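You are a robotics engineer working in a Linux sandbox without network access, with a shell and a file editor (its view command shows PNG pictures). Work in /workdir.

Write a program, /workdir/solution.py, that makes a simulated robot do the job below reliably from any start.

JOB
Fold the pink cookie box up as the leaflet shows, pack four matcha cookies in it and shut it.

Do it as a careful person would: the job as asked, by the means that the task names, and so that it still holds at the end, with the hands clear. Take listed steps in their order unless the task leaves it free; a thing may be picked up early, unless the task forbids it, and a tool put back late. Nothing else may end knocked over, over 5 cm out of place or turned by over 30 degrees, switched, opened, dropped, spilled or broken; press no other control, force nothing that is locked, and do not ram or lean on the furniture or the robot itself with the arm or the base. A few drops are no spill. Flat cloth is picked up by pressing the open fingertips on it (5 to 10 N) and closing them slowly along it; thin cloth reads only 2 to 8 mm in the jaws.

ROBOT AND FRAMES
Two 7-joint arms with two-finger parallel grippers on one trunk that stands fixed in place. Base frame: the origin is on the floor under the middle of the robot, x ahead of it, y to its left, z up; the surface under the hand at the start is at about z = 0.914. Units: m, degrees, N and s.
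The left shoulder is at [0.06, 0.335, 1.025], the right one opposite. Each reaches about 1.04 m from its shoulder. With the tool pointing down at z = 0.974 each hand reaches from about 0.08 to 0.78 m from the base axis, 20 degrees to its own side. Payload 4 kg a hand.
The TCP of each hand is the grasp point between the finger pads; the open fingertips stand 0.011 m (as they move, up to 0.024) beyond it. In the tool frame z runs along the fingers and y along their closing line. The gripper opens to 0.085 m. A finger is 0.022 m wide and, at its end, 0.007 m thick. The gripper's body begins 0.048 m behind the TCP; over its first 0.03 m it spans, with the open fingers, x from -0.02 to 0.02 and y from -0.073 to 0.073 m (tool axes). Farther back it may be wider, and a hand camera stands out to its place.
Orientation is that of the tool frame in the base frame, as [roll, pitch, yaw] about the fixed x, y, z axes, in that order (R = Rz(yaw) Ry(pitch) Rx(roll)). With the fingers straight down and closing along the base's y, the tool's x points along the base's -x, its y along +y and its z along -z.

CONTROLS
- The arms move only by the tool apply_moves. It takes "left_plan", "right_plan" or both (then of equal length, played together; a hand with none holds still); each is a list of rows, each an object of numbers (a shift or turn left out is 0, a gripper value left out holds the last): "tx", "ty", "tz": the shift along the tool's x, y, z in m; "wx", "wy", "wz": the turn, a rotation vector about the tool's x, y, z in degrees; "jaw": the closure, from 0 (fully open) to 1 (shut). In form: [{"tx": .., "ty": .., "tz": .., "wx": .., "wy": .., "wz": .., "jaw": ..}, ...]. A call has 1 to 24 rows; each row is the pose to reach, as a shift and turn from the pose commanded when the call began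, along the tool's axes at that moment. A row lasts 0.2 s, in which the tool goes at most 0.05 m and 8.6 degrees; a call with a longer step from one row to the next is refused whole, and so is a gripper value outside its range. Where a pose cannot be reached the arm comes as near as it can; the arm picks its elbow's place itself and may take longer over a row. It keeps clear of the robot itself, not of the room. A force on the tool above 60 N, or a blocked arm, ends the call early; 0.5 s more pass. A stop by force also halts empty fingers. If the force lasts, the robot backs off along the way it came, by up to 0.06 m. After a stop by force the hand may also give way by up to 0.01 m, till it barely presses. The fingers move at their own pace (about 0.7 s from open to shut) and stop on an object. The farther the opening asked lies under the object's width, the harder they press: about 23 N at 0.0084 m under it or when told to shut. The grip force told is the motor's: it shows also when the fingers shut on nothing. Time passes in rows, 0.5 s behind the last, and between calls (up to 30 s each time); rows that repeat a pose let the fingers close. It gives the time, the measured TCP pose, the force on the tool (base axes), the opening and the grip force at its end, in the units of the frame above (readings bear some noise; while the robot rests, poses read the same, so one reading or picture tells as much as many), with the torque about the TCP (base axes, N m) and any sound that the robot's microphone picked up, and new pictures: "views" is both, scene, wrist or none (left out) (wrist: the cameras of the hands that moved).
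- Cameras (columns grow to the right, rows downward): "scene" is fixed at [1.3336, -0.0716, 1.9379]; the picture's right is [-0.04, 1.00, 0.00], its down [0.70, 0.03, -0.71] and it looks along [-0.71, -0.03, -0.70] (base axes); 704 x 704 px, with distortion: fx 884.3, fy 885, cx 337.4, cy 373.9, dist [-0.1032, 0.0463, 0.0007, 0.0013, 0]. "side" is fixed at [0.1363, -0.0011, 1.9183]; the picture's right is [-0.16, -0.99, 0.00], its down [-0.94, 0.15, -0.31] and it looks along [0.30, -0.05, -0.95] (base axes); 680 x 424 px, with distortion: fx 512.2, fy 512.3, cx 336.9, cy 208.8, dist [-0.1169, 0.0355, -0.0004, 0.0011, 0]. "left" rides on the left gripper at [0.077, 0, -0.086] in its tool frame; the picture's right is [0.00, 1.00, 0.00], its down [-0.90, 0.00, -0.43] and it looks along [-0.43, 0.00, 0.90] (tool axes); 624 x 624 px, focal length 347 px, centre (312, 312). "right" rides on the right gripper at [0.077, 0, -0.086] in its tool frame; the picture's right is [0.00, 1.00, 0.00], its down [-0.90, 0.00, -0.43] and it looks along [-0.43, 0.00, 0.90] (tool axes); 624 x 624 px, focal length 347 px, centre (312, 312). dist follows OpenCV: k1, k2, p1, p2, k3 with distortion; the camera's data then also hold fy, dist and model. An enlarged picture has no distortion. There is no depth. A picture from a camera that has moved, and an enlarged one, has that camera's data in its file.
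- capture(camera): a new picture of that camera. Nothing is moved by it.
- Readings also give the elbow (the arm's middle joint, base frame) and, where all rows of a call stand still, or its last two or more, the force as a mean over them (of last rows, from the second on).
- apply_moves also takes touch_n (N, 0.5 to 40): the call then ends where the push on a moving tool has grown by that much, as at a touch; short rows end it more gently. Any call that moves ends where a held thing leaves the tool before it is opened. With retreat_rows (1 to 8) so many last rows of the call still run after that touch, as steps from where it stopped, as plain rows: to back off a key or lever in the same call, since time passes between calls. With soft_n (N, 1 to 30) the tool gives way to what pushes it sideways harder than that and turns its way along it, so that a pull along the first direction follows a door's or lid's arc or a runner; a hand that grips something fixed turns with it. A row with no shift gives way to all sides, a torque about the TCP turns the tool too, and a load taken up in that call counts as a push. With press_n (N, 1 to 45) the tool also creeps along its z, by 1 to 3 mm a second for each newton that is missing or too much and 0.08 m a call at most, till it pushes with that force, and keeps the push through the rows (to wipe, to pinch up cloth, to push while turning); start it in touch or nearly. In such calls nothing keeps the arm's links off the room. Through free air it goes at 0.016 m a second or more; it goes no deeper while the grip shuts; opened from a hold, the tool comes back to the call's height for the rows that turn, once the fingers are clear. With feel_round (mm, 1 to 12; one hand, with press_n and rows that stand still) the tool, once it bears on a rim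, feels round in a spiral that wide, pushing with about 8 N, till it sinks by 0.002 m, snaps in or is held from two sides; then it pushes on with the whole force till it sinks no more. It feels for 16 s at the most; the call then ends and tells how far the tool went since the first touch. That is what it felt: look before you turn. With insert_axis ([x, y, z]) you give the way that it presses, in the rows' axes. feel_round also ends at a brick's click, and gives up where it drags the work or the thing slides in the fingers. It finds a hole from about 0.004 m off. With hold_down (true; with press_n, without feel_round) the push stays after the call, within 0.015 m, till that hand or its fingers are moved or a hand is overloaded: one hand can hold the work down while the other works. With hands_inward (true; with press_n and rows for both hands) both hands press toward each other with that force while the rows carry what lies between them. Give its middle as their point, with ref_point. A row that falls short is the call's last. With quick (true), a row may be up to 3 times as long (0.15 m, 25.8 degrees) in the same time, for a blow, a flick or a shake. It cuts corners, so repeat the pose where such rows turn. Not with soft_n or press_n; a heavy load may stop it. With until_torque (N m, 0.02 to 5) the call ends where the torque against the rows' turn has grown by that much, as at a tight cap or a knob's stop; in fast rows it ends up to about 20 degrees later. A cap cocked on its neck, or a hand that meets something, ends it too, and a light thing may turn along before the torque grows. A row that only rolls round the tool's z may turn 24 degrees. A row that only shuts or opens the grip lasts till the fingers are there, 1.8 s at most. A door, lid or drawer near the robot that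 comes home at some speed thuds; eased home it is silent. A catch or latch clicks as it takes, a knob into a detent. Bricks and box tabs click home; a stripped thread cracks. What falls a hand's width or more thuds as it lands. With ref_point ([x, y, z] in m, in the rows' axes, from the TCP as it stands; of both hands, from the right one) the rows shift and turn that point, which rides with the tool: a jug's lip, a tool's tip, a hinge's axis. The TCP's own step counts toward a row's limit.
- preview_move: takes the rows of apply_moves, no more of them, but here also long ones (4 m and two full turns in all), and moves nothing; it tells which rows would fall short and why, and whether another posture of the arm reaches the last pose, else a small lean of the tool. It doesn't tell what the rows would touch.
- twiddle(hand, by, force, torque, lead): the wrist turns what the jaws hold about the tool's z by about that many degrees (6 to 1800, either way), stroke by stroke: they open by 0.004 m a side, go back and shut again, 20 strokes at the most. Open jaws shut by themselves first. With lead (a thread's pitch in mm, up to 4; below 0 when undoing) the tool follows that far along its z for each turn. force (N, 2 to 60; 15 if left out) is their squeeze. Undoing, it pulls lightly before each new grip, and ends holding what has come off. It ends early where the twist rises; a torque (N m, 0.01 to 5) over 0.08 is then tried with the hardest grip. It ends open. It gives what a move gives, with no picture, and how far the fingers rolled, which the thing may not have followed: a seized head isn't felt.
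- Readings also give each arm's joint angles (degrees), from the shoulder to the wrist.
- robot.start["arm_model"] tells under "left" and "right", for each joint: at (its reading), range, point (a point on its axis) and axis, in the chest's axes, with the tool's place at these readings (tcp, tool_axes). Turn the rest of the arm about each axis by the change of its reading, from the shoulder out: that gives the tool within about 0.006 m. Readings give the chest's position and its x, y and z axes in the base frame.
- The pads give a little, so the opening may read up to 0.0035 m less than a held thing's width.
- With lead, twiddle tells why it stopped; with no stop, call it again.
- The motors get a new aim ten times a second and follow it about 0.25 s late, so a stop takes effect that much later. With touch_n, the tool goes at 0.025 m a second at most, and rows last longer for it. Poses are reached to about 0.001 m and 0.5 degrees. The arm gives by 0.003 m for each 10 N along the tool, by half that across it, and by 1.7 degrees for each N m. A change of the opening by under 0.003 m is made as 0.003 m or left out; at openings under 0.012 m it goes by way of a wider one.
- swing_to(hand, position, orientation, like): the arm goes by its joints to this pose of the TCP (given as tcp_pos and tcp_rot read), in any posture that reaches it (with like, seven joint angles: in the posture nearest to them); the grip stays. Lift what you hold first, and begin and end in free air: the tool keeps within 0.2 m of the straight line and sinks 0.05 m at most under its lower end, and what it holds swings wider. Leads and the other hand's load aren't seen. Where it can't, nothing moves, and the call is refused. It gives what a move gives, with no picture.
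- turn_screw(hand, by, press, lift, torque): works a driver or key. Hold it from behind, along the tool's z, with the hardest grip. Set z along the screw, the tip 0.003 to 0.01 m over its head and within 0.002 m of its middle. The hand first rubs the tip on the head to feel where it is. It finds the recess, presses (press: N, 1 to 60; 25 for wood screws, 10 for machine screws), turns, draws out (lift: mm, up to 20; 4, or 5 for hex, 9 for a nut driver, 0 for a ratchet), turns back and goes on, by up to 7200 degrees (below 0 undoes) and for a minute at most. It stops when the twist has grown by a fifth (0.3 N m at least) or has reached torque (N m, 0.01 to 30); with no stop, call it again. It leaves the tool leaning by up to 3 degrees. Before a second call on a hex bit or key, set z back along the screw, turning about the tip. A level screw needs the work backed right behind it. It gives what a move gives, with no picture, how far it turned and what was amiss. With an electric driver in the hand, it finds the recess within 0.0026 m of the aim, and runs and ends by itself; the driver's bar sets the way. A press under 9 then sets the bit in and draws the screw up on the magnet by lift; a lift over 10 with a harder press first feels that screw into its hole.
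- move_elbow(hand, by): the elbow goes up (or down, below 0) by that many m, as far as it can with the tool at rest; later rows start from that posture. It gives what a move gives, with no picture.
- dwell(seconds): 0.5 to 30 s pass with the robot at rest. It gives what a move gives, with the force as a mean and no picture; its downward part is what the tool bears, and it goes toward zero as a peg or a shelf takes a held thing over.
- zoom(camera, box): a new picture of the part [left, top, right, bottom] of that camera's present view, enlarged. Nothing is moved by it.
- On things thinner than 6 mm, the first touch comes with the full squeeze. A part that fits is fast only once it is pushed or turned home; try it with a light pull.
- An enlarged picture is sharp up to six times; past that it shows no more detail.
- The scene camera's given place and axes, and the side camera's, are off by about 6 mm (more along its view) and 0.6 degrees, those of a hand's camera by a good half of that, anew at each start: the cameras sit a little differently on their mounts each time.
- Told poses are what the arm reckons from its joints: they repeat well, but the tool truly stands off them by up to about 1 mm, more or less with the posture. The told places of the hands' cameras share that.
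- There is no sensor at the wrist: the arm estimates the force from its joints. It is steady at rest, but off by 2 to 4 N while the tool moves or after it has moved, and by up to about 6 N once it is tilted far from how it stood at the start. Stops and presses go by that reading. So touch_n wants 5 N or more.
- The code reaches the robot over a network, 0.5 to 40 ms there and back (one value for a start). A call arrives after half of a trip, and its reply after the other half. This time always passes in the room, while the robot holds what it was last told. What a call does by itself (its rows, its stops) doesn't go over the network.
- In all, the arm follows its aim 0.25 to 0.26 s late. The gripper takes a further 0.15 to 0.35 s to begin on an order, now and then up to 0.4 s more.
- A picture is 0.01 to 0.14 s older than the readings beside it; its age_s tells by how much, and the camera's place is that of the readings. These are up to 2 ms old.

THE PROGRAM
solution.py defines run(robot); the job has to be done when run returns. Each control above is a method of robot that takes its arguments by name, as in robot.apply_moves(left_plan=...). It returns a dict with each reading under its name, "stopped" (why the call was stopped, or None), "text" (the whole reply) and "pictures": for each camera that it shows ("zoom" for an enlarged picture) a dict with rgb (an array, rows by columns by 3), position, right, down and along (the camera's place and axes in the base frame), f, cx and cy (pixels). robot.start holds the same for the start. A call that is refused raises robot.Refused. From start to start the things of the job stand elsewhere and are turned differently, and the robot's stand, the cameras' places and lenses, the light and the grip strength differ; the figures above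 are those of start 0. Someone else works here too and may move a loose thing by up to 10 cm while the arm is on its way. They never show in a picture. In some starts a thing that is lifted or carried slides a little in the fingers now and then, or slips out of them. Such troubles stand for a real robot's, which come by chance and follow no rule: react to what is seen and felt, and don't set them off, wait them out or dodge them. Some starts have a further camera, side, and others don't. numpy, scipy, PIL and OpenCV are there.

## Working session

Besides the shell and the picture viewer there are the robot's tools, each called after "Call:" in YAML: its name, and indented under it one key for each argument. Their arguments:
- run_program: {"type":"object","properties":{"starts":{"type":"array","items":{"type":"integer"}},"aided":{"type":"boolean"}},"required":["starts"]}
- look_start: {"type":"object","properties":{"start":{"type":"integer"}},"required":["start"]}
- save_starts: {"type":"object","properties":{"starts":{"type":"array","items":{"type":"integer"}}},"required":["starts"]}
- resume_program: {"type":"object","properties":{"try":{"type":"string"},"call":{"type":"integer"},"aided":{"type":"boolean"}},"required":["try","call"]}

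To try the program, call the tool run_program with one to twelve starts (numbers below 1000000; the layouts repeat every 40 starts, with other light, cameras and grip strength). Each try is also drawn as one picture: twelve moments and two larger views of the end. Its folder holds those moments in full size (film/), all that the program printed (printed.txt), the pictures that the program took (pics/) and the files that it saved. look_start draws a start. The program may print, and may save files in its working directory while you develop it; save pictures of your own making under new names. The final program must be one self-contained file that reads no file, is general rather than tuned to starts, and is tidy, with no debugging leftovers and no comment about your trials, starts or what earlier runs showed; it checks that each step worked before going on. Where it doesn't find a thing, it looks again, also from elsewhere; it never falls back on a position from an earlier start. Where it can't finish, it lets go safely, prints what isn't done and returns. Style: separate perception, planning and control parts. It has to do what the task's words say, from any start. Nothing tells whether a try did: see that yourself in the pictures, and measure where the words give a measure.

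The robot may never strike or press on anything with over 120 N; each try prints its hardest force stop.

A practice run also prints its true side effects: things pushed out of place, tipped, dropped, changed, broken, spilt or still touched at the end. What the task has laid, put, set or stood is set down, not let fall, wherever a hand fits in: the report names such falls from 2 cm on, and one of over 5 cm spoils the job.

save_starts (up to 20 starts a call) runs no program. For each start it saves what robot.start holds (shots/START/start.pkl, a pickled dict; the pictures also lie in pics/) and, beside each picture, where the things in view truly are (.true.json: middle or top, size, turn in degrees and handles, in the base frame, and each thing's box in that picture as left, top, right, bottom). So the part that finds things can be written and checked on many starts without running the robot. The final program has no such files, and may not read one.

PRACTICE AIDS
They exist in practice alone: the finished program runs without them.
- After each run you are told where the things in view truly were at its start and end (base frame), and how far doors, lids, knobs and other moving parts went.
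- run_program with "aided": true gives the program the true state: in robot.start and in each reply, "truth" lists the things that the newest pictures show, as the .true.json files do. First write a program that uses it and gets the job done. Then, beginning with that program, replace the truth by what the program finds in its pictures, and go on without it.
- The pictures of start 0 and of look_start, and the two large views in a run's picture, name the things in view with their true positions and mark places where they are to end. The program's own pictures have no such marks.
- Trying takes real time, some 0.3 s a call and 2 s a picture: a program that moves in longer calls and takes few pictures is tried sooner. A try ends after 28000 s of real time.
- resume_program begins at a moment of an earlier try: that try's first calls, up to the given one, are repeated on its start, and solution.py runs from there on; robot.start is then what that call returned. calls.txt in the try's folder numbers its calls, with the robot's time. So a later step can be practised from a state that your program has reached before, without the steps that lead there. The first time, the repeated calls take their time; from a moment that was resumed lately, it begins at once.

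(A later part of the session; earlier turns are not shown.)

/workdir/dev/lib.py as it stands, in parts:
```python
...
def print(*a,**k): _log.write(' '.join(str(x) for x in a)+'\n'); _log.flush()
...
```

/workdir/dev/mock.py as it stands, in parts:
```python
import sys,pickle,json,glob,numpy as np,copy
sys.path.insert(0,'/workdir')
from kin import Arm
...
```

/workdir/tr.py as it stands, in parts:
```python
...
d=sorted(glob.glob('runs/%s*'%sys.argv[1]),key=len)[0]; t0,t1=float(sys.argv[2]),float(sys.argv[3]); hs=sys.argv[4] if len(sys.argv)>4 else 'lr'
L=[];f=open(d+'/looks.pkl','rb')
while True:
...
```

```bash
cd /workdir && cat > dev/data.py <<'E'
import sys,pickle,glob,numpy as np,cv2
sys.path.insert(0,'/workdir')
def stream(path):
    out=[];f=open(path,'rb')
    while True:
        try: out.append(pickle.load(f))
        except (EOFError,pickle.UnpicklingError): return out
def load(run):
    d=sorted(glob.glob('/workdir/runs/%s*'%run),key=len)[0]
    P={p['serial']:p for p in stream(d+'/pictures.pkl')}; L=stream(d+'/looks.pkl')
    return P,L
def dec(p):
    if p['rgb'].ndim<3: p=dict(p,rgb=cv2.imdecode(p['rgb'],1))
    return p
def sheet(ims,cols,path,labels=None,size=None):
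    if size: ims=[cv2.resize(i,(size,int(size*i.shape[0]/i.shape[1])),interpolation=cv2.INTER_AREA) for i in ims]
    w=max(i.shape[1] for i in ims);h=max(i.shape[0] for i in ims); rows=-(-len(ims)//cols); S=np.zeros((rows*h,cols*w,3),np.uint8)
    for k,i in enumerate(ims):
        if i.ndim==2: i=np.dstack([i]*3)
        y,x=k//cols*h,k%cols*w; S[y:y+i.shape[0],x:x+i.shape[1]]=i
        if labels: cv2.putText(S,str(labels[k]),(x+3,y+13),0,.45,(255,255,0),1,cv2.LINE_AA)
    cv2.imwrite(path,S[...,::-1])
RUNS=['053_start%d'%s for s in (1,2,7,10,12,15,17,19)]
RUNS2=['045_start%d'%s for s in (9,11,14,6)]+['034_start0']
E
python3 - <<'E'
import sys; sys.path.insert(0,'/workdir/dev')
from data import *
P,L=load('053_start7')
for x in L: print(x['kind'][:5],x['where'].split('/')[-1][:12],[(s,P[s]['name'][:2]) for s in x['serials']],end=' | ')
ids=[x['serials'][0] for x in L if x['kind']=='track' and x['extra']]
sheet([dec(P[s])['rgb'] for s in ids[:20]],5,'/workdir/v/a.png',ids[:20],330)
E
```

```text
find search [(1, 'sc'), (2, 'ri'), (3, 'le'), (4, 'si')] | calib survey [(5, 'ri'), (6, 'ri'), (7, 'ri'), (8, 'le'), (9, 'le'), (10, 'le'), (11, 'sc'), (12, 'si')] | cooki survey [(5, 'ri'), (6, 'ri'), (7, 'ri'), (8, 'le'), (9, 'le'), (10, 'le'), (11, 'sc'), (12, 'si')] | track approach [(13, 'le')] | track approach [(14, 'ri')] | track fold_by_edge [(15, 'ri'), (16, 'sc')] | track fold_by_edge [(17, 'ri'), (18, 'sc')] | track approach [(19, 'ri')] | track put_in_place [(20, 'ri')] | track approach [(21, 'le')] | track approach [(22, 'ri')] | track fold_by_edge [(23, 'ri'), (24, 'sc')] | track fold_by_edge [(25, 'ri'), (26, 'sc')] | track approach [(27, 'ri')] | track fold_ear [(28, 'ri'), (29, 'sc')] | track approach [(30, 'ri')] | track fold_ear [(31, 'ri'), (32, 'sc')] | track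 approach [(33, 'ri')] | track approach [(34, 'le')] | track fold_ear [(35, 'le'), (36, 'sc')] | track approach [(37, 'le')] | track fold_ear [(38, 'le'), (39, 'sc')] | track approach [(40, 'le')] | track level_ears [(41, 'le'), (42, 'sc')] | track approach [(43, 'le')] | track fold_by_edge [(44, 'le'), (45, 'sc')] | track approach [(46, 'le')] | track fold_front_w [(47, 'le'), (48, 'sc')] | track approach [(49, 'ri')] | track put_in_place [(50, 'ri')] | track approach [(51, 'ri')] | track approach [(52, 'le')] | track fold_back_wa [(53, 'le'), (54, 'sc')] | track approach [(55, 'le')] | track approach [(56, 'ri')] | track fold_by_edge [(57, 'ri'), (58, 'sc')] | track fold_by_edge [(59, 'ri'), (60, 'sc')] | track approach [(61, 'ri')] | track fold_by_edge [(62, 'ri'), (63, 'sc')] | track fold_by_edge [(64, 'ri'), (65, 'sc')] | track approach [(66, 'ri')] | track fold_by_edge [(67, 'ri'), (68, 'sc')] | track fold_by_edge [(69, 'ri'), (70, 'sc')] | track approach [(71, 'ri')] | track lower_tray [(72, 'ri'), (73, 'sc')] | cooki look_for_coo [(74, 'le'), (75, 'sc')] | cooki look_for_coo [(76, 'le')] | track place_cookie [(77, 'le')] | cooki look_for_coo [(78, 'le'), (79, 'sc')] | cooki look_for_coo [(80, 'le')] | track place_cookie [(81, 'le')] | cooki look_for_coo [(82, 'le'), (83, 'sc')] | cooki look_for_coo [(84, 'le')] | cooki look_for_coo [(85, 'le'), (86, 'sc')] | cooki look_for_coo [(87, 'le')] | track place_cookie [(88, 'le')] | cooki look_for_coo [(89, 'le'), (90, 'sc')] | cooki look_for_coo [(91, 'le')] | track place_cookie [(92, 'le')] | cooki look_for_coo [(93, 'le'), (94, 'sc')] | track approach [(95, 'le')] | track approach [(96, 'ri')] | track take_over_li [(97, 'le'), (98, 'sc')] | track tuck_lid [(99, 'le'), (100, 'sc')] | track shut_lid [(101, 'le'), (102,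 'sc'), (103, 'sc'), (104, 'ri'), (105, 'si')] | 
```

View /workdir/v/a.png

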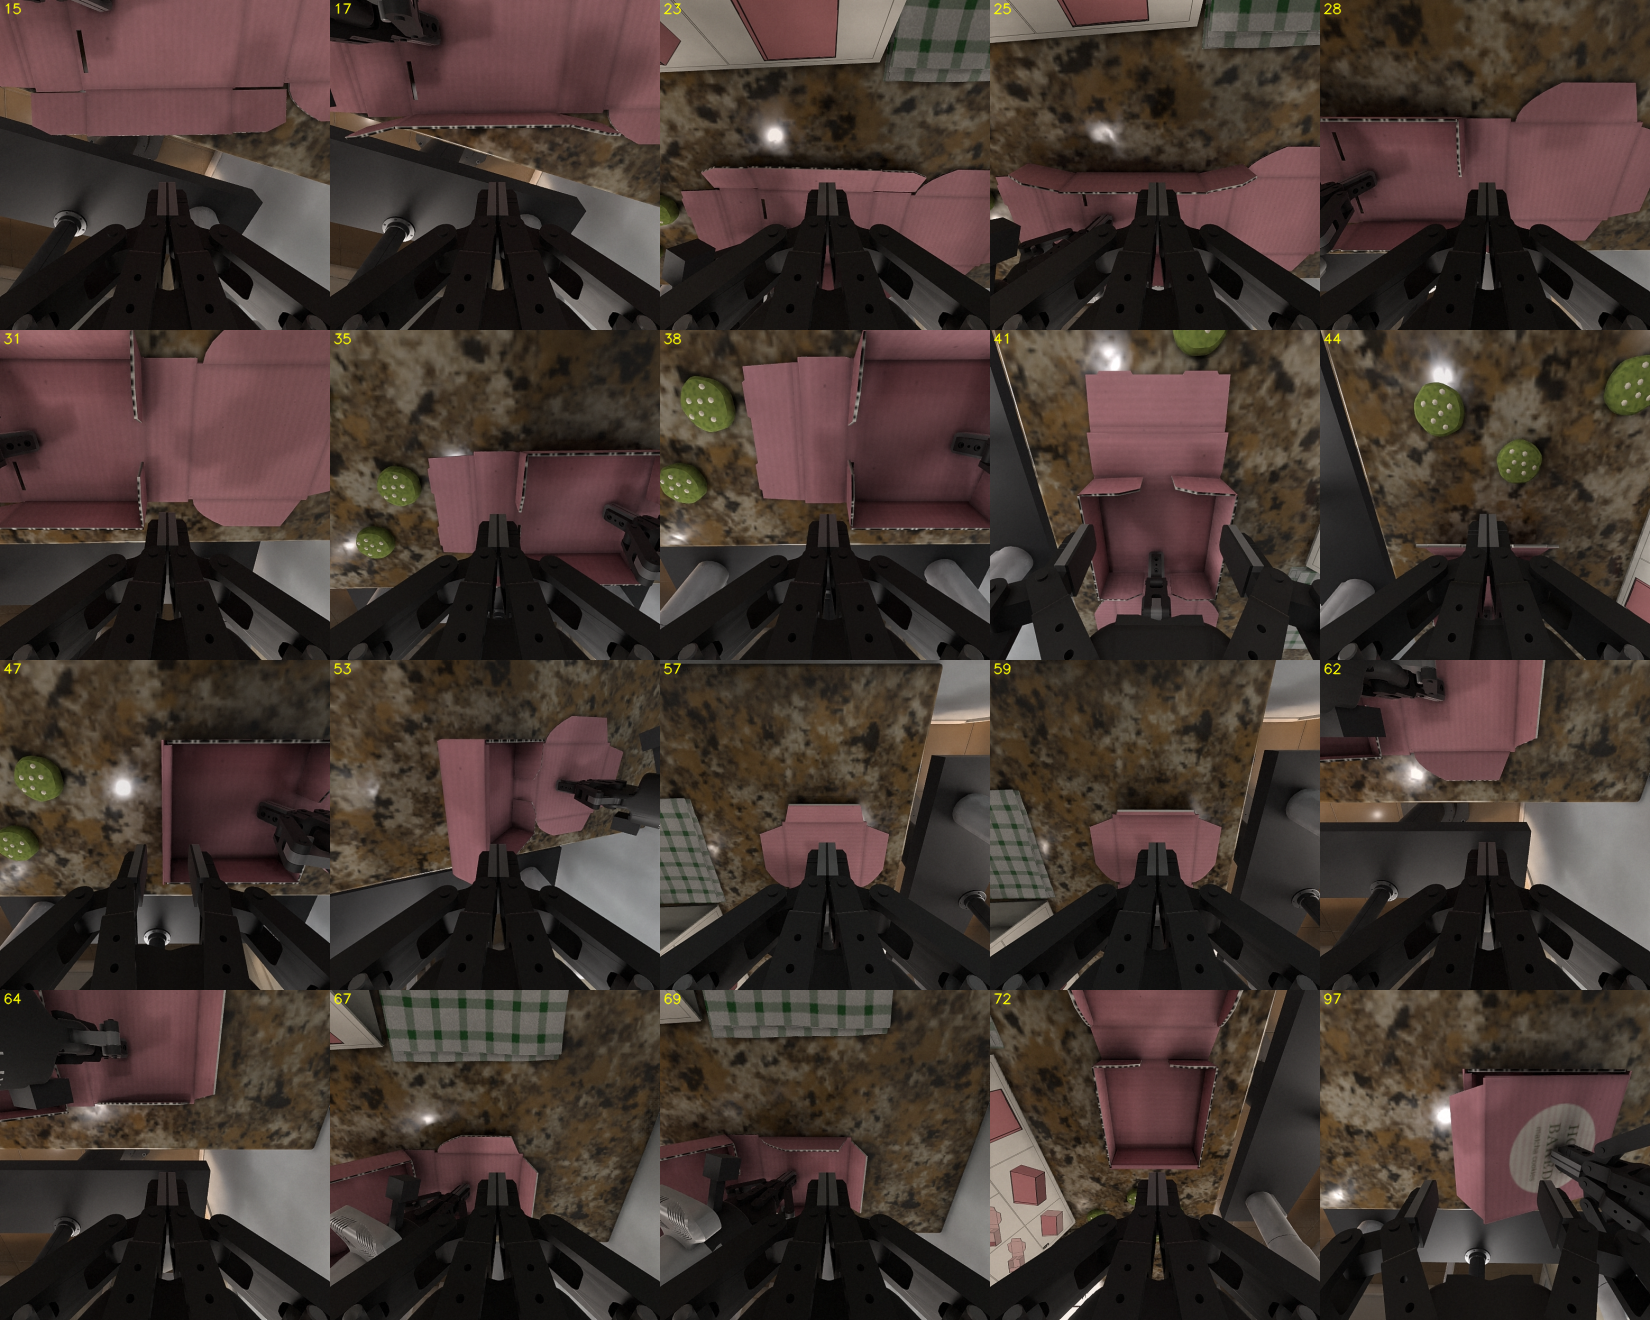

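```bash
cd /workdir && ls && wc -l src/*.py dev/*.py && cat src/a_model.py src/b_perception.py
```

```text
__pycache__
build.sh
dev
ed.py
ed2.py
geo.py
kin.py
last.sh
mk.sh
pics
rect.py
resume.py
runs
sh.py
shots
solution.py
src
start0
tools_sheet.py
tr.py
v
  246 src/a_model.py
   25 src/b_perception.py
  345 src/c_plan.py
  171 src/d_control.py
  525 src/e_job.py
   24 dev/data.py
   29 dev/extra.py
   57 dev/hooks.py
  282 dev/lib.py
  110 dev/mock.py
   23 dev/oracle.py
   11 dev/top.py
 1848 total
"""Fold the pink cookie box, pack four matcha cookies in it and shut it.

Lengths are in mm and angles in degrees. The box frame lies on the counter under the middle
of the box's base, with Y toward the front wall (the lid is at -Y) and Z up. The "near" panels
are at -X, the "far" ones at +X.

Parts: geometry and models, perception, planning, control, and the job that joins them.
"""
import re
from dataclasses import dataclass, field, replace
from typing import NamedTuple, Optional

import cv2
import numpy as np
from scipy.spatial.transform import Rotation

LEFT, RIGHT = "left", "right"
COUNTER_Z = 914.0


class JobError(Exception):
    """A step can't be done."""


# ======================================================================================
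# Geometry and models
# ======================================================================================

def sin(angle):
    return np.sin(np.radians(angle))


def cos(angle):
    return np.cos(np.radians(angle))


def turn(vector):
    """Rotation matrix of a rotation vector."""
    return cv2.Rodrigues(np.radians(np.asarray(vector, float)))[0]


def turn_vector(rotation):
    return Rotation.from_matrix(rotation).as_rotvec(degrees=True)


def frame(rotation=np.eye(3), origin=(0, 0, 0)):
    result = np.eye(4)
    result[:3, :3], result[:3, 3] = rotation, origin
    return result


def shift(x=0.0, y=0.0, z=0.0):
    return frame(origin=(x, y, z))


def turn_about(point, vector):
    rotation = turn(vector)
    return frame(rotation, np.asarray(point) - rotation @ point)


def inverse(pose):
    return frame(pose[:3, :3].T, -pose[:3, :3].T @ pose[:3, 3])


def apply(pose, points):
    return np.asarray(points, float) @ pose[:3, :3].T + pose[:3, 3]


def block(xs, ys, zs):
    """The corners of an axis-parallel block."""
    return np.array([(x, y, z) for x in xs for y in ys for z in zs], float)


# ---- The box -------------------------------------------------------------------------

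CARD = 3.0                  # thickness; the creases hinge at half of it
HALF_X, HALF_Y = 76.5, 81.6
WALL, LID, FLAP, WING = 50.0, 153.0, 38.5, 42.3
EAR_Y, WING_X = 78.3, 71.7
WALL_TOP, INNER_WALL = 6.6, 47.3
LID_Y = HALF_Y + WALL
FLAP_Y = LID_Y + LID
COOKIE_RADIUS, COOKIE_HEIGHT = 25.0, 18.0


class Panel(NamedTuple):
    parent: Optional[str]
    hinge: tuple            # a point of its crease on the flat blank
    outward: tuple          # the way it extends from there
    outline: list           # its corners on the flat blank, from one end of the crease to the other
    free_end: bool = True   # False where the outline's middle edge is another panel's crease

    @property
    def axis(self):
        """The axis that folds the panel up and inward."""
        return np.array([self.outward[1], -self.outward[0], 0.0])


def _panels():
    def strip(parent, y0, y1, half):
        corners = [(-half, y0), (-half, y1), (half, y1), (half, y0)]
        return Panel(parent, (0, y0), (0, np.sign(y0)), corners, free_end=False)

    def mirrored(half):
        return [(-x, y) for x, y in half] + half[::-1]

    top_y = LID_Y + WALL_TOP
    end_y = top_y + INNER_WALL
    panels = {
        "base": Panel(None, (0, 0), (0, 1), mirrored([(HALF_X, -HALF_Y), (HALF_X, HALF_Y)])),
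        "front wall": strip("base", HALF_Y, LID_Y, HALF_X),
        "wall top": strip("front wall", LID_Y, top_y, 72.5),
        "inner wall": Panel("wall top", (0, top_y), (0, 1), mirrored(
            [(70.5, top_y), (70.5, end_y), (58, end_y), (58, 189), (25, 189), (25, end_y)])),
        "back wall": strip("base", -HALF_Y, -LID_Y, HALF_X),
        "lid": strip("back wall", -LID_Y, -FLAP_Y, 72.5),
        "flap": Panel("lid", (0, -FLAP_Y), (0, -1), mirrored([(67, -FLAP_Y), (58, -FLAP_Y - FLAP)])),
    }
    ear = [(79.5, EAR_Y), (79.5, 136.5), (115, 136.5), (124.5, 118), (124.5, EAR_Y)]
    wing = [(WING_X, -140), (100, -155), (114, -185), (114, -262), (WING_X, -278)]
    side = [(HALF_X, -EAR_Y), (HALF_X + WALL, -EAR_Y), (HALF_X + WALL, EAR_Y), (HALF_X, EAR_Y)]
    for name, sx in (("near", -1), ("far", 1)):
        panels[f"{name} side"] = Panel("base", (sx * HALF_X, 0), (sx, 0), [(sx * x, y) for x, y in side])
        panels[f"{name} wing"] = Panel("lid", (sx * WING_X, 0), (sx, 0), [(sx * x, y) for x, y in wing])
        for end, sy in (("front", 1), ("back", -1)):
            panels[f"{name} {end} ear"] = Panel(f"{name} side", (0, sy * EAR_Y), (0, sy),
                                                [(sx * x, sy * y) for x, y in ear])
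    return panels


PANELS = _panels()          # parents come before their children
EARS = [name for name in PANELS if name.endswith(" ear")]


@dataclass(frozen=True)
class Box:
    """Where the box lies and how far each crease is folded."""
    x: float
    y: float
    yaw: float
    folds: dict = field(default_factory=dict)
    tipped: bool = False    # the lid is held flat, so that the back crease lifts the tray

    def __getitem__(self, panel):
        return self.folds.get(panel, 0.0)

    def folded(self, folds):
        return replace(self, folds={**self.folds, **folds})

    def moved(self, dx, dy, dyaw):
        return replace(self, x=self.x + dx, y=self.y + dy, yaw=self.yaw + dyaw)

    @property
    def frame(self):
        return frame(turn((0, 0, self.yaw)), (self.x, self.y, COUNTER_Z))

    def panel_frames(self):
        """For each panel, the motion from its place on the flat blank to its place in the box frame."""
        def crease(name):
            panel = PANELS[name]
            return turn_about((*panel.hinge, CARD / 2), panel.axis * self[name])

        frames = {"base": inverse(crease("back wall")) if self.tipped else np.eye(4)}
        for name, panel in PANELS.items():
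            if panel.parent:
                frames[name] = frames[panel.parent] @ crease(name)
        return frames

    def panel_corners(self):
        """The corners of each panel in the base frame."""
        return {name: apply(self.frame @ pose, [(x, y, CARD / 2) for x, y in PANELS[name].outline])
                for name, pose in self.panel_frames().items()}


# ---- The robot -----------------------------------------------------------------------

MAX_OPENING = 85.0
PAD_WIDTH, PAD_THICKNESS = 22.0, 7.0
FINGERS_DOWN = np.diag([-1.0, 1.0, -1.0])


def finger_length(opening):
    """How far the fingertips stand beyond the TCP; they swing on links as the jaws close."""
    return np.sqrt(57.5 ** 2 - (opening / 2 - 5.7) ** 2) - 33.4


def hand_blocks(opening):
    """Convex parts that enclose a gripper, in its tool frame; the camera is the last."""
    tip, half = finger_length(opening), opening / 2
    parts = []
    for side in (-1, 1):
        knuckle = block((-14, 14), (side * half, side * (half + 31)), (tip - 51,))
        parts.append(np.vstack([block((-11, 11), (side * half, side * (half + PAD_THICKNESS)), (tip,)), knuckle]))
        parts.append(np.vstack([block((-20, 20), (side * half, side * (half + 31)), (tip - 42, tip - 51)),
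                                block((-20, 20), (side * 8, side * 62), (-65, -90))]))
    return parts + [block((-38, 38), (-43, 43), (-48, -150)), block((0, 95), (-25, 25), (-86, -150))]


class ArmModel:
    """Kinematics of one arm, from the model that the robot gives of itself."""

    def __init__(self, start, hand):
        model = start["arm_model"][hand]
        chest = frame(np.array(start["chest axes"]).T, np.array(start["chest position"]) * 1000)
        self.reference = np.array(model["at"])
        self.limits = np.array(model["range"])
        self.points = apply(chest, np.array(model["point"]) * 1000)
        axes = np.array(model["axis"]) @ chest[:3, :3].T
        self.axes = axes / np.linalg.norm(axes, axis=1, keepdims=True)
        axes = Rotation.from_matrix(np.array(model["tool_axes"]).T).as_matrix()
        self.tool = chest @ frame(axes, np.array(model["tcp"]) * 1000)

    def forward(self, angles):
        """The tool's pose, and each joint's place and axis."""
        motion, points, axes = np.eye(4), [], []
        for point, axis, change in zip(self.points, self.axes, angles - self.reference):
            points.append(apply(motion, point))
            axes.append(motion[:3, :3] @ axis)
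            motion = motion @ turn_about(point, axis * change)
        return motion @ self.tool, np.array(points), np.array(axes)

    def posture(self, pose, swivel):
        """Elbow-up joint angles for a pose with the third joint at `swivel`, or None if out of reach."""
        toward = pose[:2, 3] - self.points[0, :2]
        heading = np.degrees(np.arctan2(toward[1], toward[0])) * self.axes[0, 2]
        angles = np.array([heading, 25.0, swivel, 80.0, 0.0, 75.0, 0.0])
        tool, _, axes = self.forward(angles)
        across = tool[:3, :3].T @ pose[:3, 0]
        angles[6] = np.degrees(np.arctan2(across[1], across[0])) * np.sign(axes[6] @ tool[:3, 2])
        free = [0, 1, 3, 4, 5, 6]
        for _ in range(40):
            tool, points, axes = self.forward(angles)
            error = np.r_[pose[:3, 3] - tool[:3, 3], turn_vector(pose[:3, :3] @ tool[:3, :3].T)]
            if np.abs(error).max() < 0.05:
                angles = (angles + 180) % 360 - 180
                inside = np.all((angles > self.limits[:, 0] + 3) & (angles < self.limits[:, 1] - 3))
                return angles if inside else None
            jacobian = np.vstack([np.radians(np.cross(axes, tool[:3, 3] - points)).T, axes.T])
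            change = np.linalg.lstsq(jacobian[:, free], error, rcond=1e-4)[0]
            angles[free] += change * min(1.0, 15 / np.abs(change).max())
        return None

    def reaches(self, pose):
        """Whether the pose can be taken with the elbow bent and the wrist clear of its stops."""
        angles = self.posture(pose, 0)
        return angles is not None and angles[3] > 28 and abs(angles[5]) < 108 and abs(angles[6]) < 160

# ======================================================================================
# Perception
# ======================================================================================

class Counter(NamedTuple):
    """The free strip of the counter, from its near edge to the things that stand at the back."""
    edge: float
    back: float

    def room_behind(self, points):
        """How far points stay in front of the leaflet, which leans away."""
        return self.back + 0.2 * (points[:, 2] - COUNTER_Z) - points[:, 0]


class Eyes:
    def __init__(self, arms):
        self.arms = arms
        self.cameras = list(arms.robot.start["pictures"])
        self.box = None
        self.counter = None
        self.cookies = []

    def forget_cookie(self, cookie):
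        self.cookies = [other for other in self.cookies if other is not cookie]
```

```bash
cd /workdir && cat src/e_job.py
```

```text
# ======================================================================================
# The job
# ======================================================================================

TRIES = 3
OTHER = {LEFT: RIGHT, RIGHT: LEFT}
OUTWARD = {LEFT: 1, RIGHT: -1}
HOLD_FORCE = 35.0
SPRING_BACK = 0.57          # the share of a fold that stays once it has been held for a while
CARD_READING, COOKIE_READING = 2.8, 48.2


class Job:
    """Each step looks at the box, acts, looks again and is repeated if it fell short."""

    def __init__(self, robot):
        self.arms = Arms(robot)
        self.eyes = Eyes(self.arms)
        self.holder = None      # the hand that pins the box,
        self.pin = None         # and where
        self.first_y = None     # where the blank lay; the room's right side is clear from there

    @property
    def box(self):
        return self.eyes.box

    def stages(self):
        return [("finding the box", self.survey),
                ("folding the sides", self.fold_sides),
                ("folding the ears", self.fold_ears),
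                ("folding the front wall", self.fold_front_wall),
                ("folding the back wall", self.fold_back_wall),
                ("folding the flap and wings", self.fold_flap_and_wings),
                ("setting the tray level", self.lower_tray),
                ("packing the cookies", self.pack_cookies),
                ("shutting the lid", self.shut_lid)]

    # ---- Getting about and looking

    def go(self, hand, *poses, **options):
        """Go through poses in the box frame."""
        return self.arms.follow(hand, [self.box.frame @ pose for pose in poses], **options)

    def safe_height(self):
        top = max(corners[:, 2].max() for corners in self.box.panel_corners().values()) if self.box else 0
        return max(top + 55, COUNTER_Z + 125)

    def above(self, hand, pose):
        return self.arms.raised(hand, self.box.frame @ pose, self.safe_height())

    def rise(self, hand):
        self.arms.rise(hand, self.safe_height())

    def park(self, hand):
        self.arms.travel(hand, parking(hand, self.box), self.safe_height(), opening=0)

    def look(self, hand, expected=None):
        """Find where the box is now; `expected` gives the folds that have just been changed."""
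        expected = expected or {}
        self.eyes.box = self.box.folded(expected)
        views = [self.eyes.view(camera) for camera in ([hand, "scene"] if expected else [hand])]
        if self.eyes.track(views, list(expected)):
            return
        views += [self.eyes.view(camera) for camera in self.eyes.cameras if camera != hand]
        if self.eyes.track(views, list(expected)):
            return
        self.arms.rise(hand, self.safe_height() + 90)
        if not self.eyes.track(views + [self.eyes.view(hand)], list(expected)):
            raise JobError("the box can't be made out")

    def approach(self, hand, pose, opening=0.0, swivel=None):
        """Hover over a pose in the box frame, and follow the box if it has been moved meanwhile."""
        for _ in range(TRIES + 1):
            goal = self.box.frame @ pose
            self.arms.travel(hand, self.above(hand, pose), self.safe_height(), opening, swivel)
            self.look(hand)
            moved = np.linalg.norm((self.box.frame @ pose - goal)[:2, 3])
            if moved < 15:
                if moved > 2:
                    self.arms.follow(hand, [self.above(hand, pose)])
                return
        raise JobError("the box doesn't stay put")

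    def view_from(self, hand, x, y, height, yaw):
        self.arms.travel(hand, view_pose(self.arms.models[hand], x, y, height, yaw), self.safe_height(), opening=0)
        return self.eyes.view(hand)

    def survey(self):
        """Find the blank, the cookies and the free part of the counter, and calibrate the cameras."""
        for hand in (LEFT, RIGHT):
            self.arms.centre_wrist(hand)
            self.park(hand)
        for _ in range(TRIES):
            self.search()
            views = []
            for hand in (RIGHT, LEFT):
                for x, y, height, yaw in SURVEY[hand]:
                    views.append(self.view_from(hand, self.box.x + x, self.box.y + y, height, yaw))
                self.park(hand)
            views += [self.eyes.view(camera) for camera in self.eyes.cameras if camera not in (LEFT, RIGHT)]
            if self.eyes.calibrate(views):
                self.eyes.measure_counter(views)
                self.eyes.spot_cookies(views)
                self.first_y = self.box.y
                return
        raise JobError("the views of the blank don't agree")

    def search(self):
        views = [self.eyes.view(camera) for camera in self.eyes.cameras]
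        for hand, y, yaw in ((RIGHT, -250, -180), (LEFT, 150, 180), (None, 0, 0)):
            if self.eyes.find_blank(views):
                return
            if hand:
                views.append(self.view_from(hand, 520, y, 240, yaw))
                self.park(hand)
        raise JobError("no flat pink blank is in sight")

    # ---- Holding and shifting the box

    def hold(self, hand, x, y, lean):
        """Pin the box to the counter with shut fingers; the wrist leans away from the other hand."""
        upright = hand_pose((x, y, 9), 180, (0, OUTWARD[hand] * lean))
        pose = inverse(self.box.frame) @ eased(self.arms.models[hand], self.box.frame @ upright)
        self.approach(hand, pose)
        self.go(hand, pose, step=STEADY)
        self.arms.press(hand, (0, 0, -1), HOLD_FORCE, [self.arms.aim[hand]] * 9, hold_down=True)
        if self.arms.tip(hand)[2] > COUNTER_Z + 11:
            raise JobError("the fingers don't come down on the card")
        self.let_go()
        self.holder, self.pin = hand, (x, y, lean)

    def keep_hold(self):
        """Pin the box anew if the hold has given way or the box isn't under it as planned."""
        hand = self.holder
        place = apply(inverse(self.box.frame), self.arms.tip(hand))
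        if self.arms.force(hand)[2] < HOLD_FORCE / 2 or np.linalg.norm(place[:2] - self.pin[:2]) > 20:
            self.let_go()
            self.park(OTHER[hand])
            self.hold(hand, *self.pin)

    def let_go(self):
        """Lift the hand that pins the box, slowly at first."""
        hand, self.holder = self.holder, None
        if hand:
            self.arms.rise(hand, self.arms.aim[hand][2, 3] + 30, SLOW)
            self.rise(hand)
            self.arms.resync(hand)

    def pinch(self):
        """Take the box by its near side."""
        for _ in range(TRIES):
            self.approach(RIGHT, PINCH, PINCH_OPENING)
            self.go(RIGHT, PINCH, step=STEADY)
            self.arms.grip(RIGHT, 0)
            if self.arms.holds(RIGHT, CARD_READING):
                return
            self.unpinch()
        raise JobError("the fingers don't get hold of the side")

    def unpinch(self):
        self.arms.grip(RIGHT, PINCH_OPENING)
        self.arms.follow(RIGHT, [backed_off(self.arms.aim[RIGHT], 55)], step=STEADY)
        self.rise(RIGHT)

    def slide(self, route):
        """Draw the pinched box through the places of a route."""
        for place in route:
            path = [between(self.box, place, share).frame @ PINCH for share in np.linspace(0, 1, 7)[1:]]
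            held = self.arms.follow(RIGHT, path, step=STEADY, holding=CARD_READING)
            self.eyes.box = carried(self.box, PINCH, self.arms.aim[RIGHT])
            if not held:
                return

    def put_in_place(self, y, margin):
        """Slide the box to where both hands can work on it, as near to `y` as the cookies allow."""
        def route():
            return plan_slide(self.box, self.eyes.counter, self.eyes.cookies, y, self.first_y - 50, margin)

        for _ in range(TRIES):
            if is_near(self.box, route()[-1]):
                return
            self.let_go()
            self.park(LEFT)
            self.pinch()
            self.slide(route())
            self.unpinch()
            self.look(RIGHT)

    # ---- Folding

    def pick_up_edge(self, stroke):
        """Press on the cut edge of a flat panel and let friction take it up, so that it stays ajar."""
        self.go(stroke.hand, shift(*stroke.outward * 12) @ stroke.lifting(0), stroke.lifting(0), step=CREEP)
        path = [stroke.lifting(0)] * 3 + [stroke.lifting(rock / 5, rock) for rock in (5, 10, 15, 20)]
        path += [stroke.lifting(4, 20, twist) for twist in (0, -1)]
        path += [stroke.lifting(angle, 20, -1) for angle in np.linspace(7, stroke.ajar, 15)]
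        if stroke.force:
            inward = -self.box.frame[:3, :3] @ stroke.outward
            self.arms.press(stroke.hand, inward, stroke.force, [self.box.frame @ pose for pose in path])
        else:
            self.go(stroke.hand, *path, step=STEADY)
            self.arms.wait(4)
        self.go(stroke.hand, stroke.beside(stroke.length + 8, stroke.length * sin(stroke.ajar)), step=STEADY, pause=1)
        self.arms.resync(stroke.hand)
        return stroke.ajar / 2

    def push_over(self, stroke, push_to, seconds):
        rest = push_to * SPRING_BACK
        self.go(stroke.hand, *[stroke.pushing(a) for a in steps(self.box[stroke.panel] - 4, push_to, 8)], step=8)
        self.arms.wait(seconds)
        self.go(stroke.hand, *[stroke.pushing(a, 8) for a in steps(push_to, rest - 30, 5)[1:]], step=SLOW)
        return rest

    def fold_by_edge(self, panel, push_to, least, seconds):
        """Fold a panel well past its place, so that it springs back to `least` or more."""
        stroke = EDGE_STROKES[panel]
        hand = stroke.hand
        if self.box[panel] >= least:
            return
        self.approach(hand, stroke.outside(self.box[panel]))
        for _ in range(2 * TRIES):
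            self.keep_hold()
            angle = self.box[panel]
            self.arms.travel(hand, self.above(hand, stroke.outside(angle)), self.safe_height(), opening=0)
            self.go(hand, stroke.outside(angle), step=2 * STEADY)
            if angle > 0.8 * least:
                push_to = min(172.0, push_to + (least + 3 - angle) / SPRING_BACK)
            if angle < 14 or not stroke.force:
                expected = {panel: self.pick_up_edge(stroke)}
            else:
                expected = {panel: self.push_over(stroke, push_to, seconds)}
                expected.update({ear: -15 for ear in EARS if PANELS[ear].parent == panel})
            self.rise(hand)
            self.look(hand, expected)
            if self.box[panel] >= least:
                return
        raise JobError(f"the {panel} doesn't stay folded")

    def fold_sides(self):
        self.hold(LEFT, 0, 45, 24)
        self.fold_by_edge("near side", 151, 78, 15)
        self.put_in_place(max(self.first_y, -100), margin=8)
        if not self.holder:
            self.park(RIGHT)
            self.hold(LEFT, 0, 45, 24)
        self.fold_by_edge("far side", 156, 78, 15)

    def fold_ear(self, hand, ear, push_to):
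        for _ in range(TRIES):
            angles = steps(self.box[ear] - 6, push_to, 9)
            start, *path = easiest(self.arms.models[hand], self.box, (
                [ear_pose(self.box, ear, angles[0], OUTWARD[hand] * lean, gap=7)]
                + [ear_pose(self.box, ear, angle, OUTWARD[hand] * lean) for angle in angles] for lean in (0, 10, 20, 30)))
            self.approach(hand, start)
            self.go(hand, start, step=2 * STEADY)
            self.go(hand, *path, step=STEADY)
            self.arms.wait(5)
            self.go(hand, *[pose for pose, angle in zip(path, angles) if angle > 62][::-1], step=STEADY)
            self.rise(hand)
            self.look(hand, {ear: push_to * SPRING_BACK})
            if self.box[ear] >= 76:
                return
            push_to = min(168, push_to + 8)
        raise JobError(f"the {ear} doesn't stay folded")

    def fold_ears(self):
        for ear in ("far back ear", "near back ear"):
            self.fold_ear(RIGHT, ear, 160)
        self.hold(RIGHT, 0, -40, 20)
        for ear in ("far front ear", "near front ear"):
            self.fold_ear(LEFT, ear, 150)

    def level_ears(self):
        """Press the front ears down, which stands the sides upright; else the wall's top rides on them."""
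        self.approach(LEFT, on_front_ears(66), MAX_OPENING)
        self.go(LEFT, on_front_ears(66), step=2 * STEADY)
        self.go(LEFT, on_front_ears(46), step=SLOW)
        self.arms.wait(4)
        self.rise(LEFT)
        self.look(LEFT, {"near side": 88, "far side": 88})

    def roll_front_wall(self):
        """Raise the front wall and roll its top and the inner wall over the ears."""
        if self.box["wall top"] + self.box["inner wall"] < 45:
            angle = self.box["front wall"] - 4
            start = shift(y=20) @ wall_lift(angle, 0)
            self.approach(LEFT, start)
            self.go(LEFT, start, step=2 * STEADY)
            self.go(LEFT, *[wall_lift(a, 0) for a in steps(angle, 88, 6)], step=STEADY)
            ways = [Way(wall_lift(88, opening), opening) for opening in (18, 36, 55)]
            ways += [wall_roll(angle) for angle in (30, 60, 90)]
        else:
            start = wall_gather(WALL * cos(self.box["front wall"]) + 6)
            self.approach(LEFT, start.pose, start.opening)
            self.go(LEFT, start.pose, step=2 * STEADY)
            ways = [wall_gather(0)]
        for way in ways + [wall_roll(angle) for angle in (110, 130, 150, 160, 170, 180)]:
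            self.go(LEFT, way.pose, step=5, opening=way.opening, pause=2)
        self.arms.grip(LEFT, 0)
        self.arms.grip(LEFT, 30)
        self.rise(LEFT)

    def latch_front_wall(self):
        """Press on the wall's top, which sends the tabs home."""
        top = hand_pose((0, HALF_Y - WALL_TOP, 58), 180, (0, 10))
        self.arms.travel(LEFT, self.above(LEFT, top), self.safe_height(), opening=0)
        self.go(LEFT, top, step=2 * STEADY)
        self.arms.press(LEFT, (0, 0, -1), 22, [self.arms.aim[LEFT]] * 8)
        self.rise(LEFT)

    def fold_front_wall(self):
        self.level_ears()
        self.fold_by_edge("front wall", 0, 20, 0)
        self.arms.heard = ""
        for _ in range(TRIES + 1):
            self.keep_hold()
            self.roll_front_wall()
            self.look(LEFT, {"front wall": 90, "wall top": 81, "inner wall": 98})
            if self.box["front wall"] > 80 and self.arms.heard.count("click") < 2:
                self.latch_front_wall()
            if self.box["front wall"] > 80 and self.arms.heard.count("click") >= 2:
                return
        raise JobError("the front wall doesn't lock")

    def fold_back_wall(self):
        """Hold the lid flat and tip the tray over the back crease."""
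        self.put_in_place(max(self.first_y + 20, -110), margin=35)
        self.let_go()
        self.hold(RIGHT, 0, -175, 27)
        for _ in range(TRIES):
            first = self.box["back wall"] if self.box.tipped else 0
            angles = steps(max(0, first - 3), 89, 3)
            start, *path = easiest(self.arms.models[LEFT], self.box, (
                [tray_push(angles[0], lean, gap=17)] + [tray_push(angle, lean) for angle in angles]
                for lean in ((0, 20), (-10, 25), (-18, 30), (-25, 35))))
            self.approach(LEFT, start)
            self.keep_hold()
            self.go(LEFT, start, step=2 * STEADY)
            self.go(LEFT, path[0], step=CREEP)
            self.go(LEFT, *path[1:], step=STEADY)
            self.arms.wait(8)
            back = [pose for pose, angle in zip(path, angles) if angle > 56][::-1]
            self.go(LEFT, *back, shift(y=30, z=30) @ back[-1], step=STEADY)
            self.eyes.box = replace(self.box.folded({"back wall": 48}), tipped=True)
            self.rise(LEFT)
            self.look(LEFT, {"back wall": 48})
            if self.box["back wall"] > 35:
                return
        raise JobError("the back wall doesn't stay folded")

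    def fold_flap_and_wings(self):
        self.let_go()
        self.park(RIGHT)
        self.hold(LEFT, 0, -185, 24)
        self.fold_by_edge("flap", 106, 48, 5)
        for wing in ("near wing", "far wing"):
            self.fold_by_edge(wing, 168, 88, 5)
        self.let_go()
        self.park(LEFT)

    def lower_tray(self):
        """Press the tipped tray back onto the counter, which lifts the lid again."""
        start, *path = [tray_press(angle) for angle in steps(self.box["back wall"] + 12, 0, 4)]
        self.approach(RIGHT, start)
        self.go(RIGHT, start, step=2 * STEADY)
        self.go(RIGHT, *path, step=CREEP, pause=2)
        self.eyes.box = replace(self.box, tipped=False)
        self.rise(RIGHT)
        self.look(RIGHT, {"back wall": self.box["back wall"]})
        self.park(RIGHT)

    # ---- Packing

    def look_for_cookies(self, *cameras):
        self.eyes.spot_cookies([self.eyes.view(camera) for camera in cameras])

    def search_cookies(self):
        """Look over the counter from high up, on both sides of the box."""
        for y in (330, 130, -70):
            view = self.view_from(LEFT, self.box.x + 30, self.box.y + y, 240, 90)
            self.eyes.spot_cookies([view, self.eyes.view("scene")])
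            if len(self.eyes.cookies) >= len(SLOTS):
                return

    def pick_cookie(self, cookie, least_lean):
        """Take the cookie seen at this place, after a last look from just above it. Returns the lean, or None."""
        for _ in range(TRIES):
            others = [other for other in self.eyes.cookies if other is not cookie]
            yaw, lean = choose_grasp(self.arms.models[LEFT], cookie, least_lean, others, self.box, self.eyes.counter)
            grasp = cookie_pose(cookie, yaw, lean)
            self.arms.travel(LEFT, shift(z=55) @ grasp, self.safe_height(), COOKIE_OPENING)
            self.look_for_cookies(LEFT)
            seen = min(self.eyes.cookies, key=lambda place: np.linalg.norm(place - cookie), default=None)
            if seen is None or np.linalg.norm(seen - cookie) > 40:
                return None
            if np.linalg.norm(seen - cookie) < 8:
                self.arms.follow(LEFT, [shift(*seen - cookie + (0, 0, z)) @ grasp for z in (25, 0)], step=STEADY)
                self.arms.grip(LEFT, COOKIE_GRIP)
                self.eyes.forget_cookie(seen)
                return lean if self.arms.holds(LEFT, COOKIE_READING) else None
            cookie = seen
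        return None

    def place_cookie(self, slot):
        def pose(height):
            return cookie_pose((slot.x, slot.y, CARD + height), slot.yaw, slot.lean)

        def carried_to(pose):
            return self.arms.raised(LEFT, pose, COUNTER_Z + WALL + 42)

        path = [carried_to(self.arms.aim[LEFT]), carried_to(self.box.frame @ pose(0))]
        if not self.arms.follow(LEFT, path, step=30, pause=1, holding=COOKIE_READING):
            return
        self.look(LEFT)
        path = [carried_to(self.box.frame @ pose(0)), self.box.frame @ pose(3)]
        if self.arms.follow(LEFT, path, step=STEADY, holding=COOKIE_READING):
            self.arms.grip(LEFT, COOKIE_RELEASE)

    def pack_cookies(self):
        self.look_for_cookies(LEFT, "scene")
        for _ in range(TRIES * len(SLOTS)):
            if len(self.eyes.cookies) < len(SLOTS):
                self.search_cookies()
            free, loose = sort_cookies(self.arms.models[LEFT], self.box, self.eyes.cookies)
            if not free:
                return
            if not loose:
                break
            lean = self.pick_cookie(loose[0], free[0].lean)
            if lean:
                self.place_cookie(free[0]._replace(lean=lean))
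            else:
                self.arms.grip(LEFT, COOKIE_RELEASE)
            self.rise(LEFT)
            self.look_for_cookies(LEFT, "scene")
        raise JobError("a cookie is missing from the box")

    # ---- Shutting

    def stop_box(self, hand, end, gap):
        """Set the open fingers against the front or back wall, from `gap` away."""
        self.approach(hand, wall_stop(end, gap), STOP_OPENING)
        self.go(hand, wall_stop(end, gap), step=2 * STEADY)
        self.go(hand, wall_stop(end), step=8)

    def bend_lid(self):
        """Raise the back wall by the lid and bend the lid over till its wings hook behind the ears."""
        back, lid = self.box["back wall"], self.box["lid"]
        self.stop_box(LEFT, 1, 10)
        self.approach(RIGHT, lid_push(back, lid, gap=35))
        self.go(RIGHT, lid_push(back, lid, gap=35), step=2 * STEADY)
        self.go(RIGHT, *[lid_push(a, lid + 4) for a in steps(back - 2, 90, 5)],
                *[lid_push(90, a, 85) for a in steps(lid + 4, 76, 6)], step=STEADY)
        self.arms.wait(8)
        self.go(RIGHT, lid_push(90, 68, 85), step=CREEP)
        self.go(LEFT, shift(y=35, z=25) @ wall_stop(1), shift(y=60, z=110) @ wall_stop(1))
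        self.eyes.box = self.box.folded({"back wall": 84, "lid": 74})

    def take_over_lid(self):
        """The left hand takes over holding the lid down, and the right one goes behind the back wall."""
        ways = [lid_tuck(angle, 62, opening=STOP_OPENING).pose for angle in (56, 63, 69)]
        self.arms.travel(LEFT, self.above(LEFT, ways[0]), self.safe_height(), STOP_OPENING)
        self.look(LEFT, {"back wall": 84, "lid": 74})
        self.go(LEFT, *ways, step=STEADY)
        self.go(RIGHT, lid_push(90, 45, 75), step=STEADY)
        self.go(RIGHT, shift(z=75) @ wall_stop(-1, 25), wall_stop(-1, 25), step=2 * STEADY, opening=STOP_OPENING)
        self.go(RIGHT, wall_stop(-1), step=SLOW)

    def tuck_lid(self):
        """Bring the lid down with one finger while the other bends the flap in behind the front wall."""
        for way in (lid_tuck(68, 50), lid_tuck(68, 80), lid_tuck(69, 108), lid_tuck(74, 110), lid_tuck(79, 106),
                    lid_tuck(83, 85, 12), lid_tuck(84, 60, 12, 50)):
            self.go(LEFT, way.pose, step=5, opening=way.opening, pause=2)
        self.arms.rise(LEFT, self.arms.aim[LEFT][2, 3] + 30, SLOW)
        self.rise(LEFT)
        self.look(LEFT, {"back wall": 87, "lid": 86, "flap": 90})

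    def press_lid(self):
        self.go(LEFT, hand_pose((0, 50, 85), 180, (0, 10)), opening=0, pause=3)
        self.go(LEFT, hand_pose((0, 50, 51.5), 180, (0, 10)), step=SLOW)
        self.arms.wait(8)
        self.arms.rise(LEFT, self.safe_height(), STEADY)

    def shut_lid(self):
        for _ in range(TRIES):
            self.bend_lid()
            self.take_over_lid()
            self.tuck_lid()
            if self.box["lid"] > 78:
                self.press_lid()
            self.go(RIGHT, wall_stop(-1, 45), step=STEADY)
            self.park(RIGHT)
            self.arms.wait(3)
            self.look(LEFT, {"back wall": 88, "lid": 92})
            if is_shut(self.box):
                return
        raise JobError("the lid doesn't stay shut")

    # ---- Ending

    def clear_hands(self):
        """Let go of everything and take both hands away."""
        self.let_go()
        if self.arms.holds(RIGHT, CARD_READING):
            self.unpinch()
        for hand in (LEFT, RIGHT):
            self.park(hand)


def run(robot):
    job = Job(robot)
    stages = job.stages()
    for number, (_, stage) in enumerate(stages):
        try:
            stage()
        except (JobError, robot.Refused) as error:
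            print(f"Stopped: {error}. Not done: {', '.join(name for name, _ in stages[number:])}.")
            break
    else:
        print("The box is folded, packed with four cookies and shut.")
    try:
        job.clear_hands()
    except (JobError, robot.Refused) as error:
        print(f"The hands couldn't be taken clear: {error}.")
```

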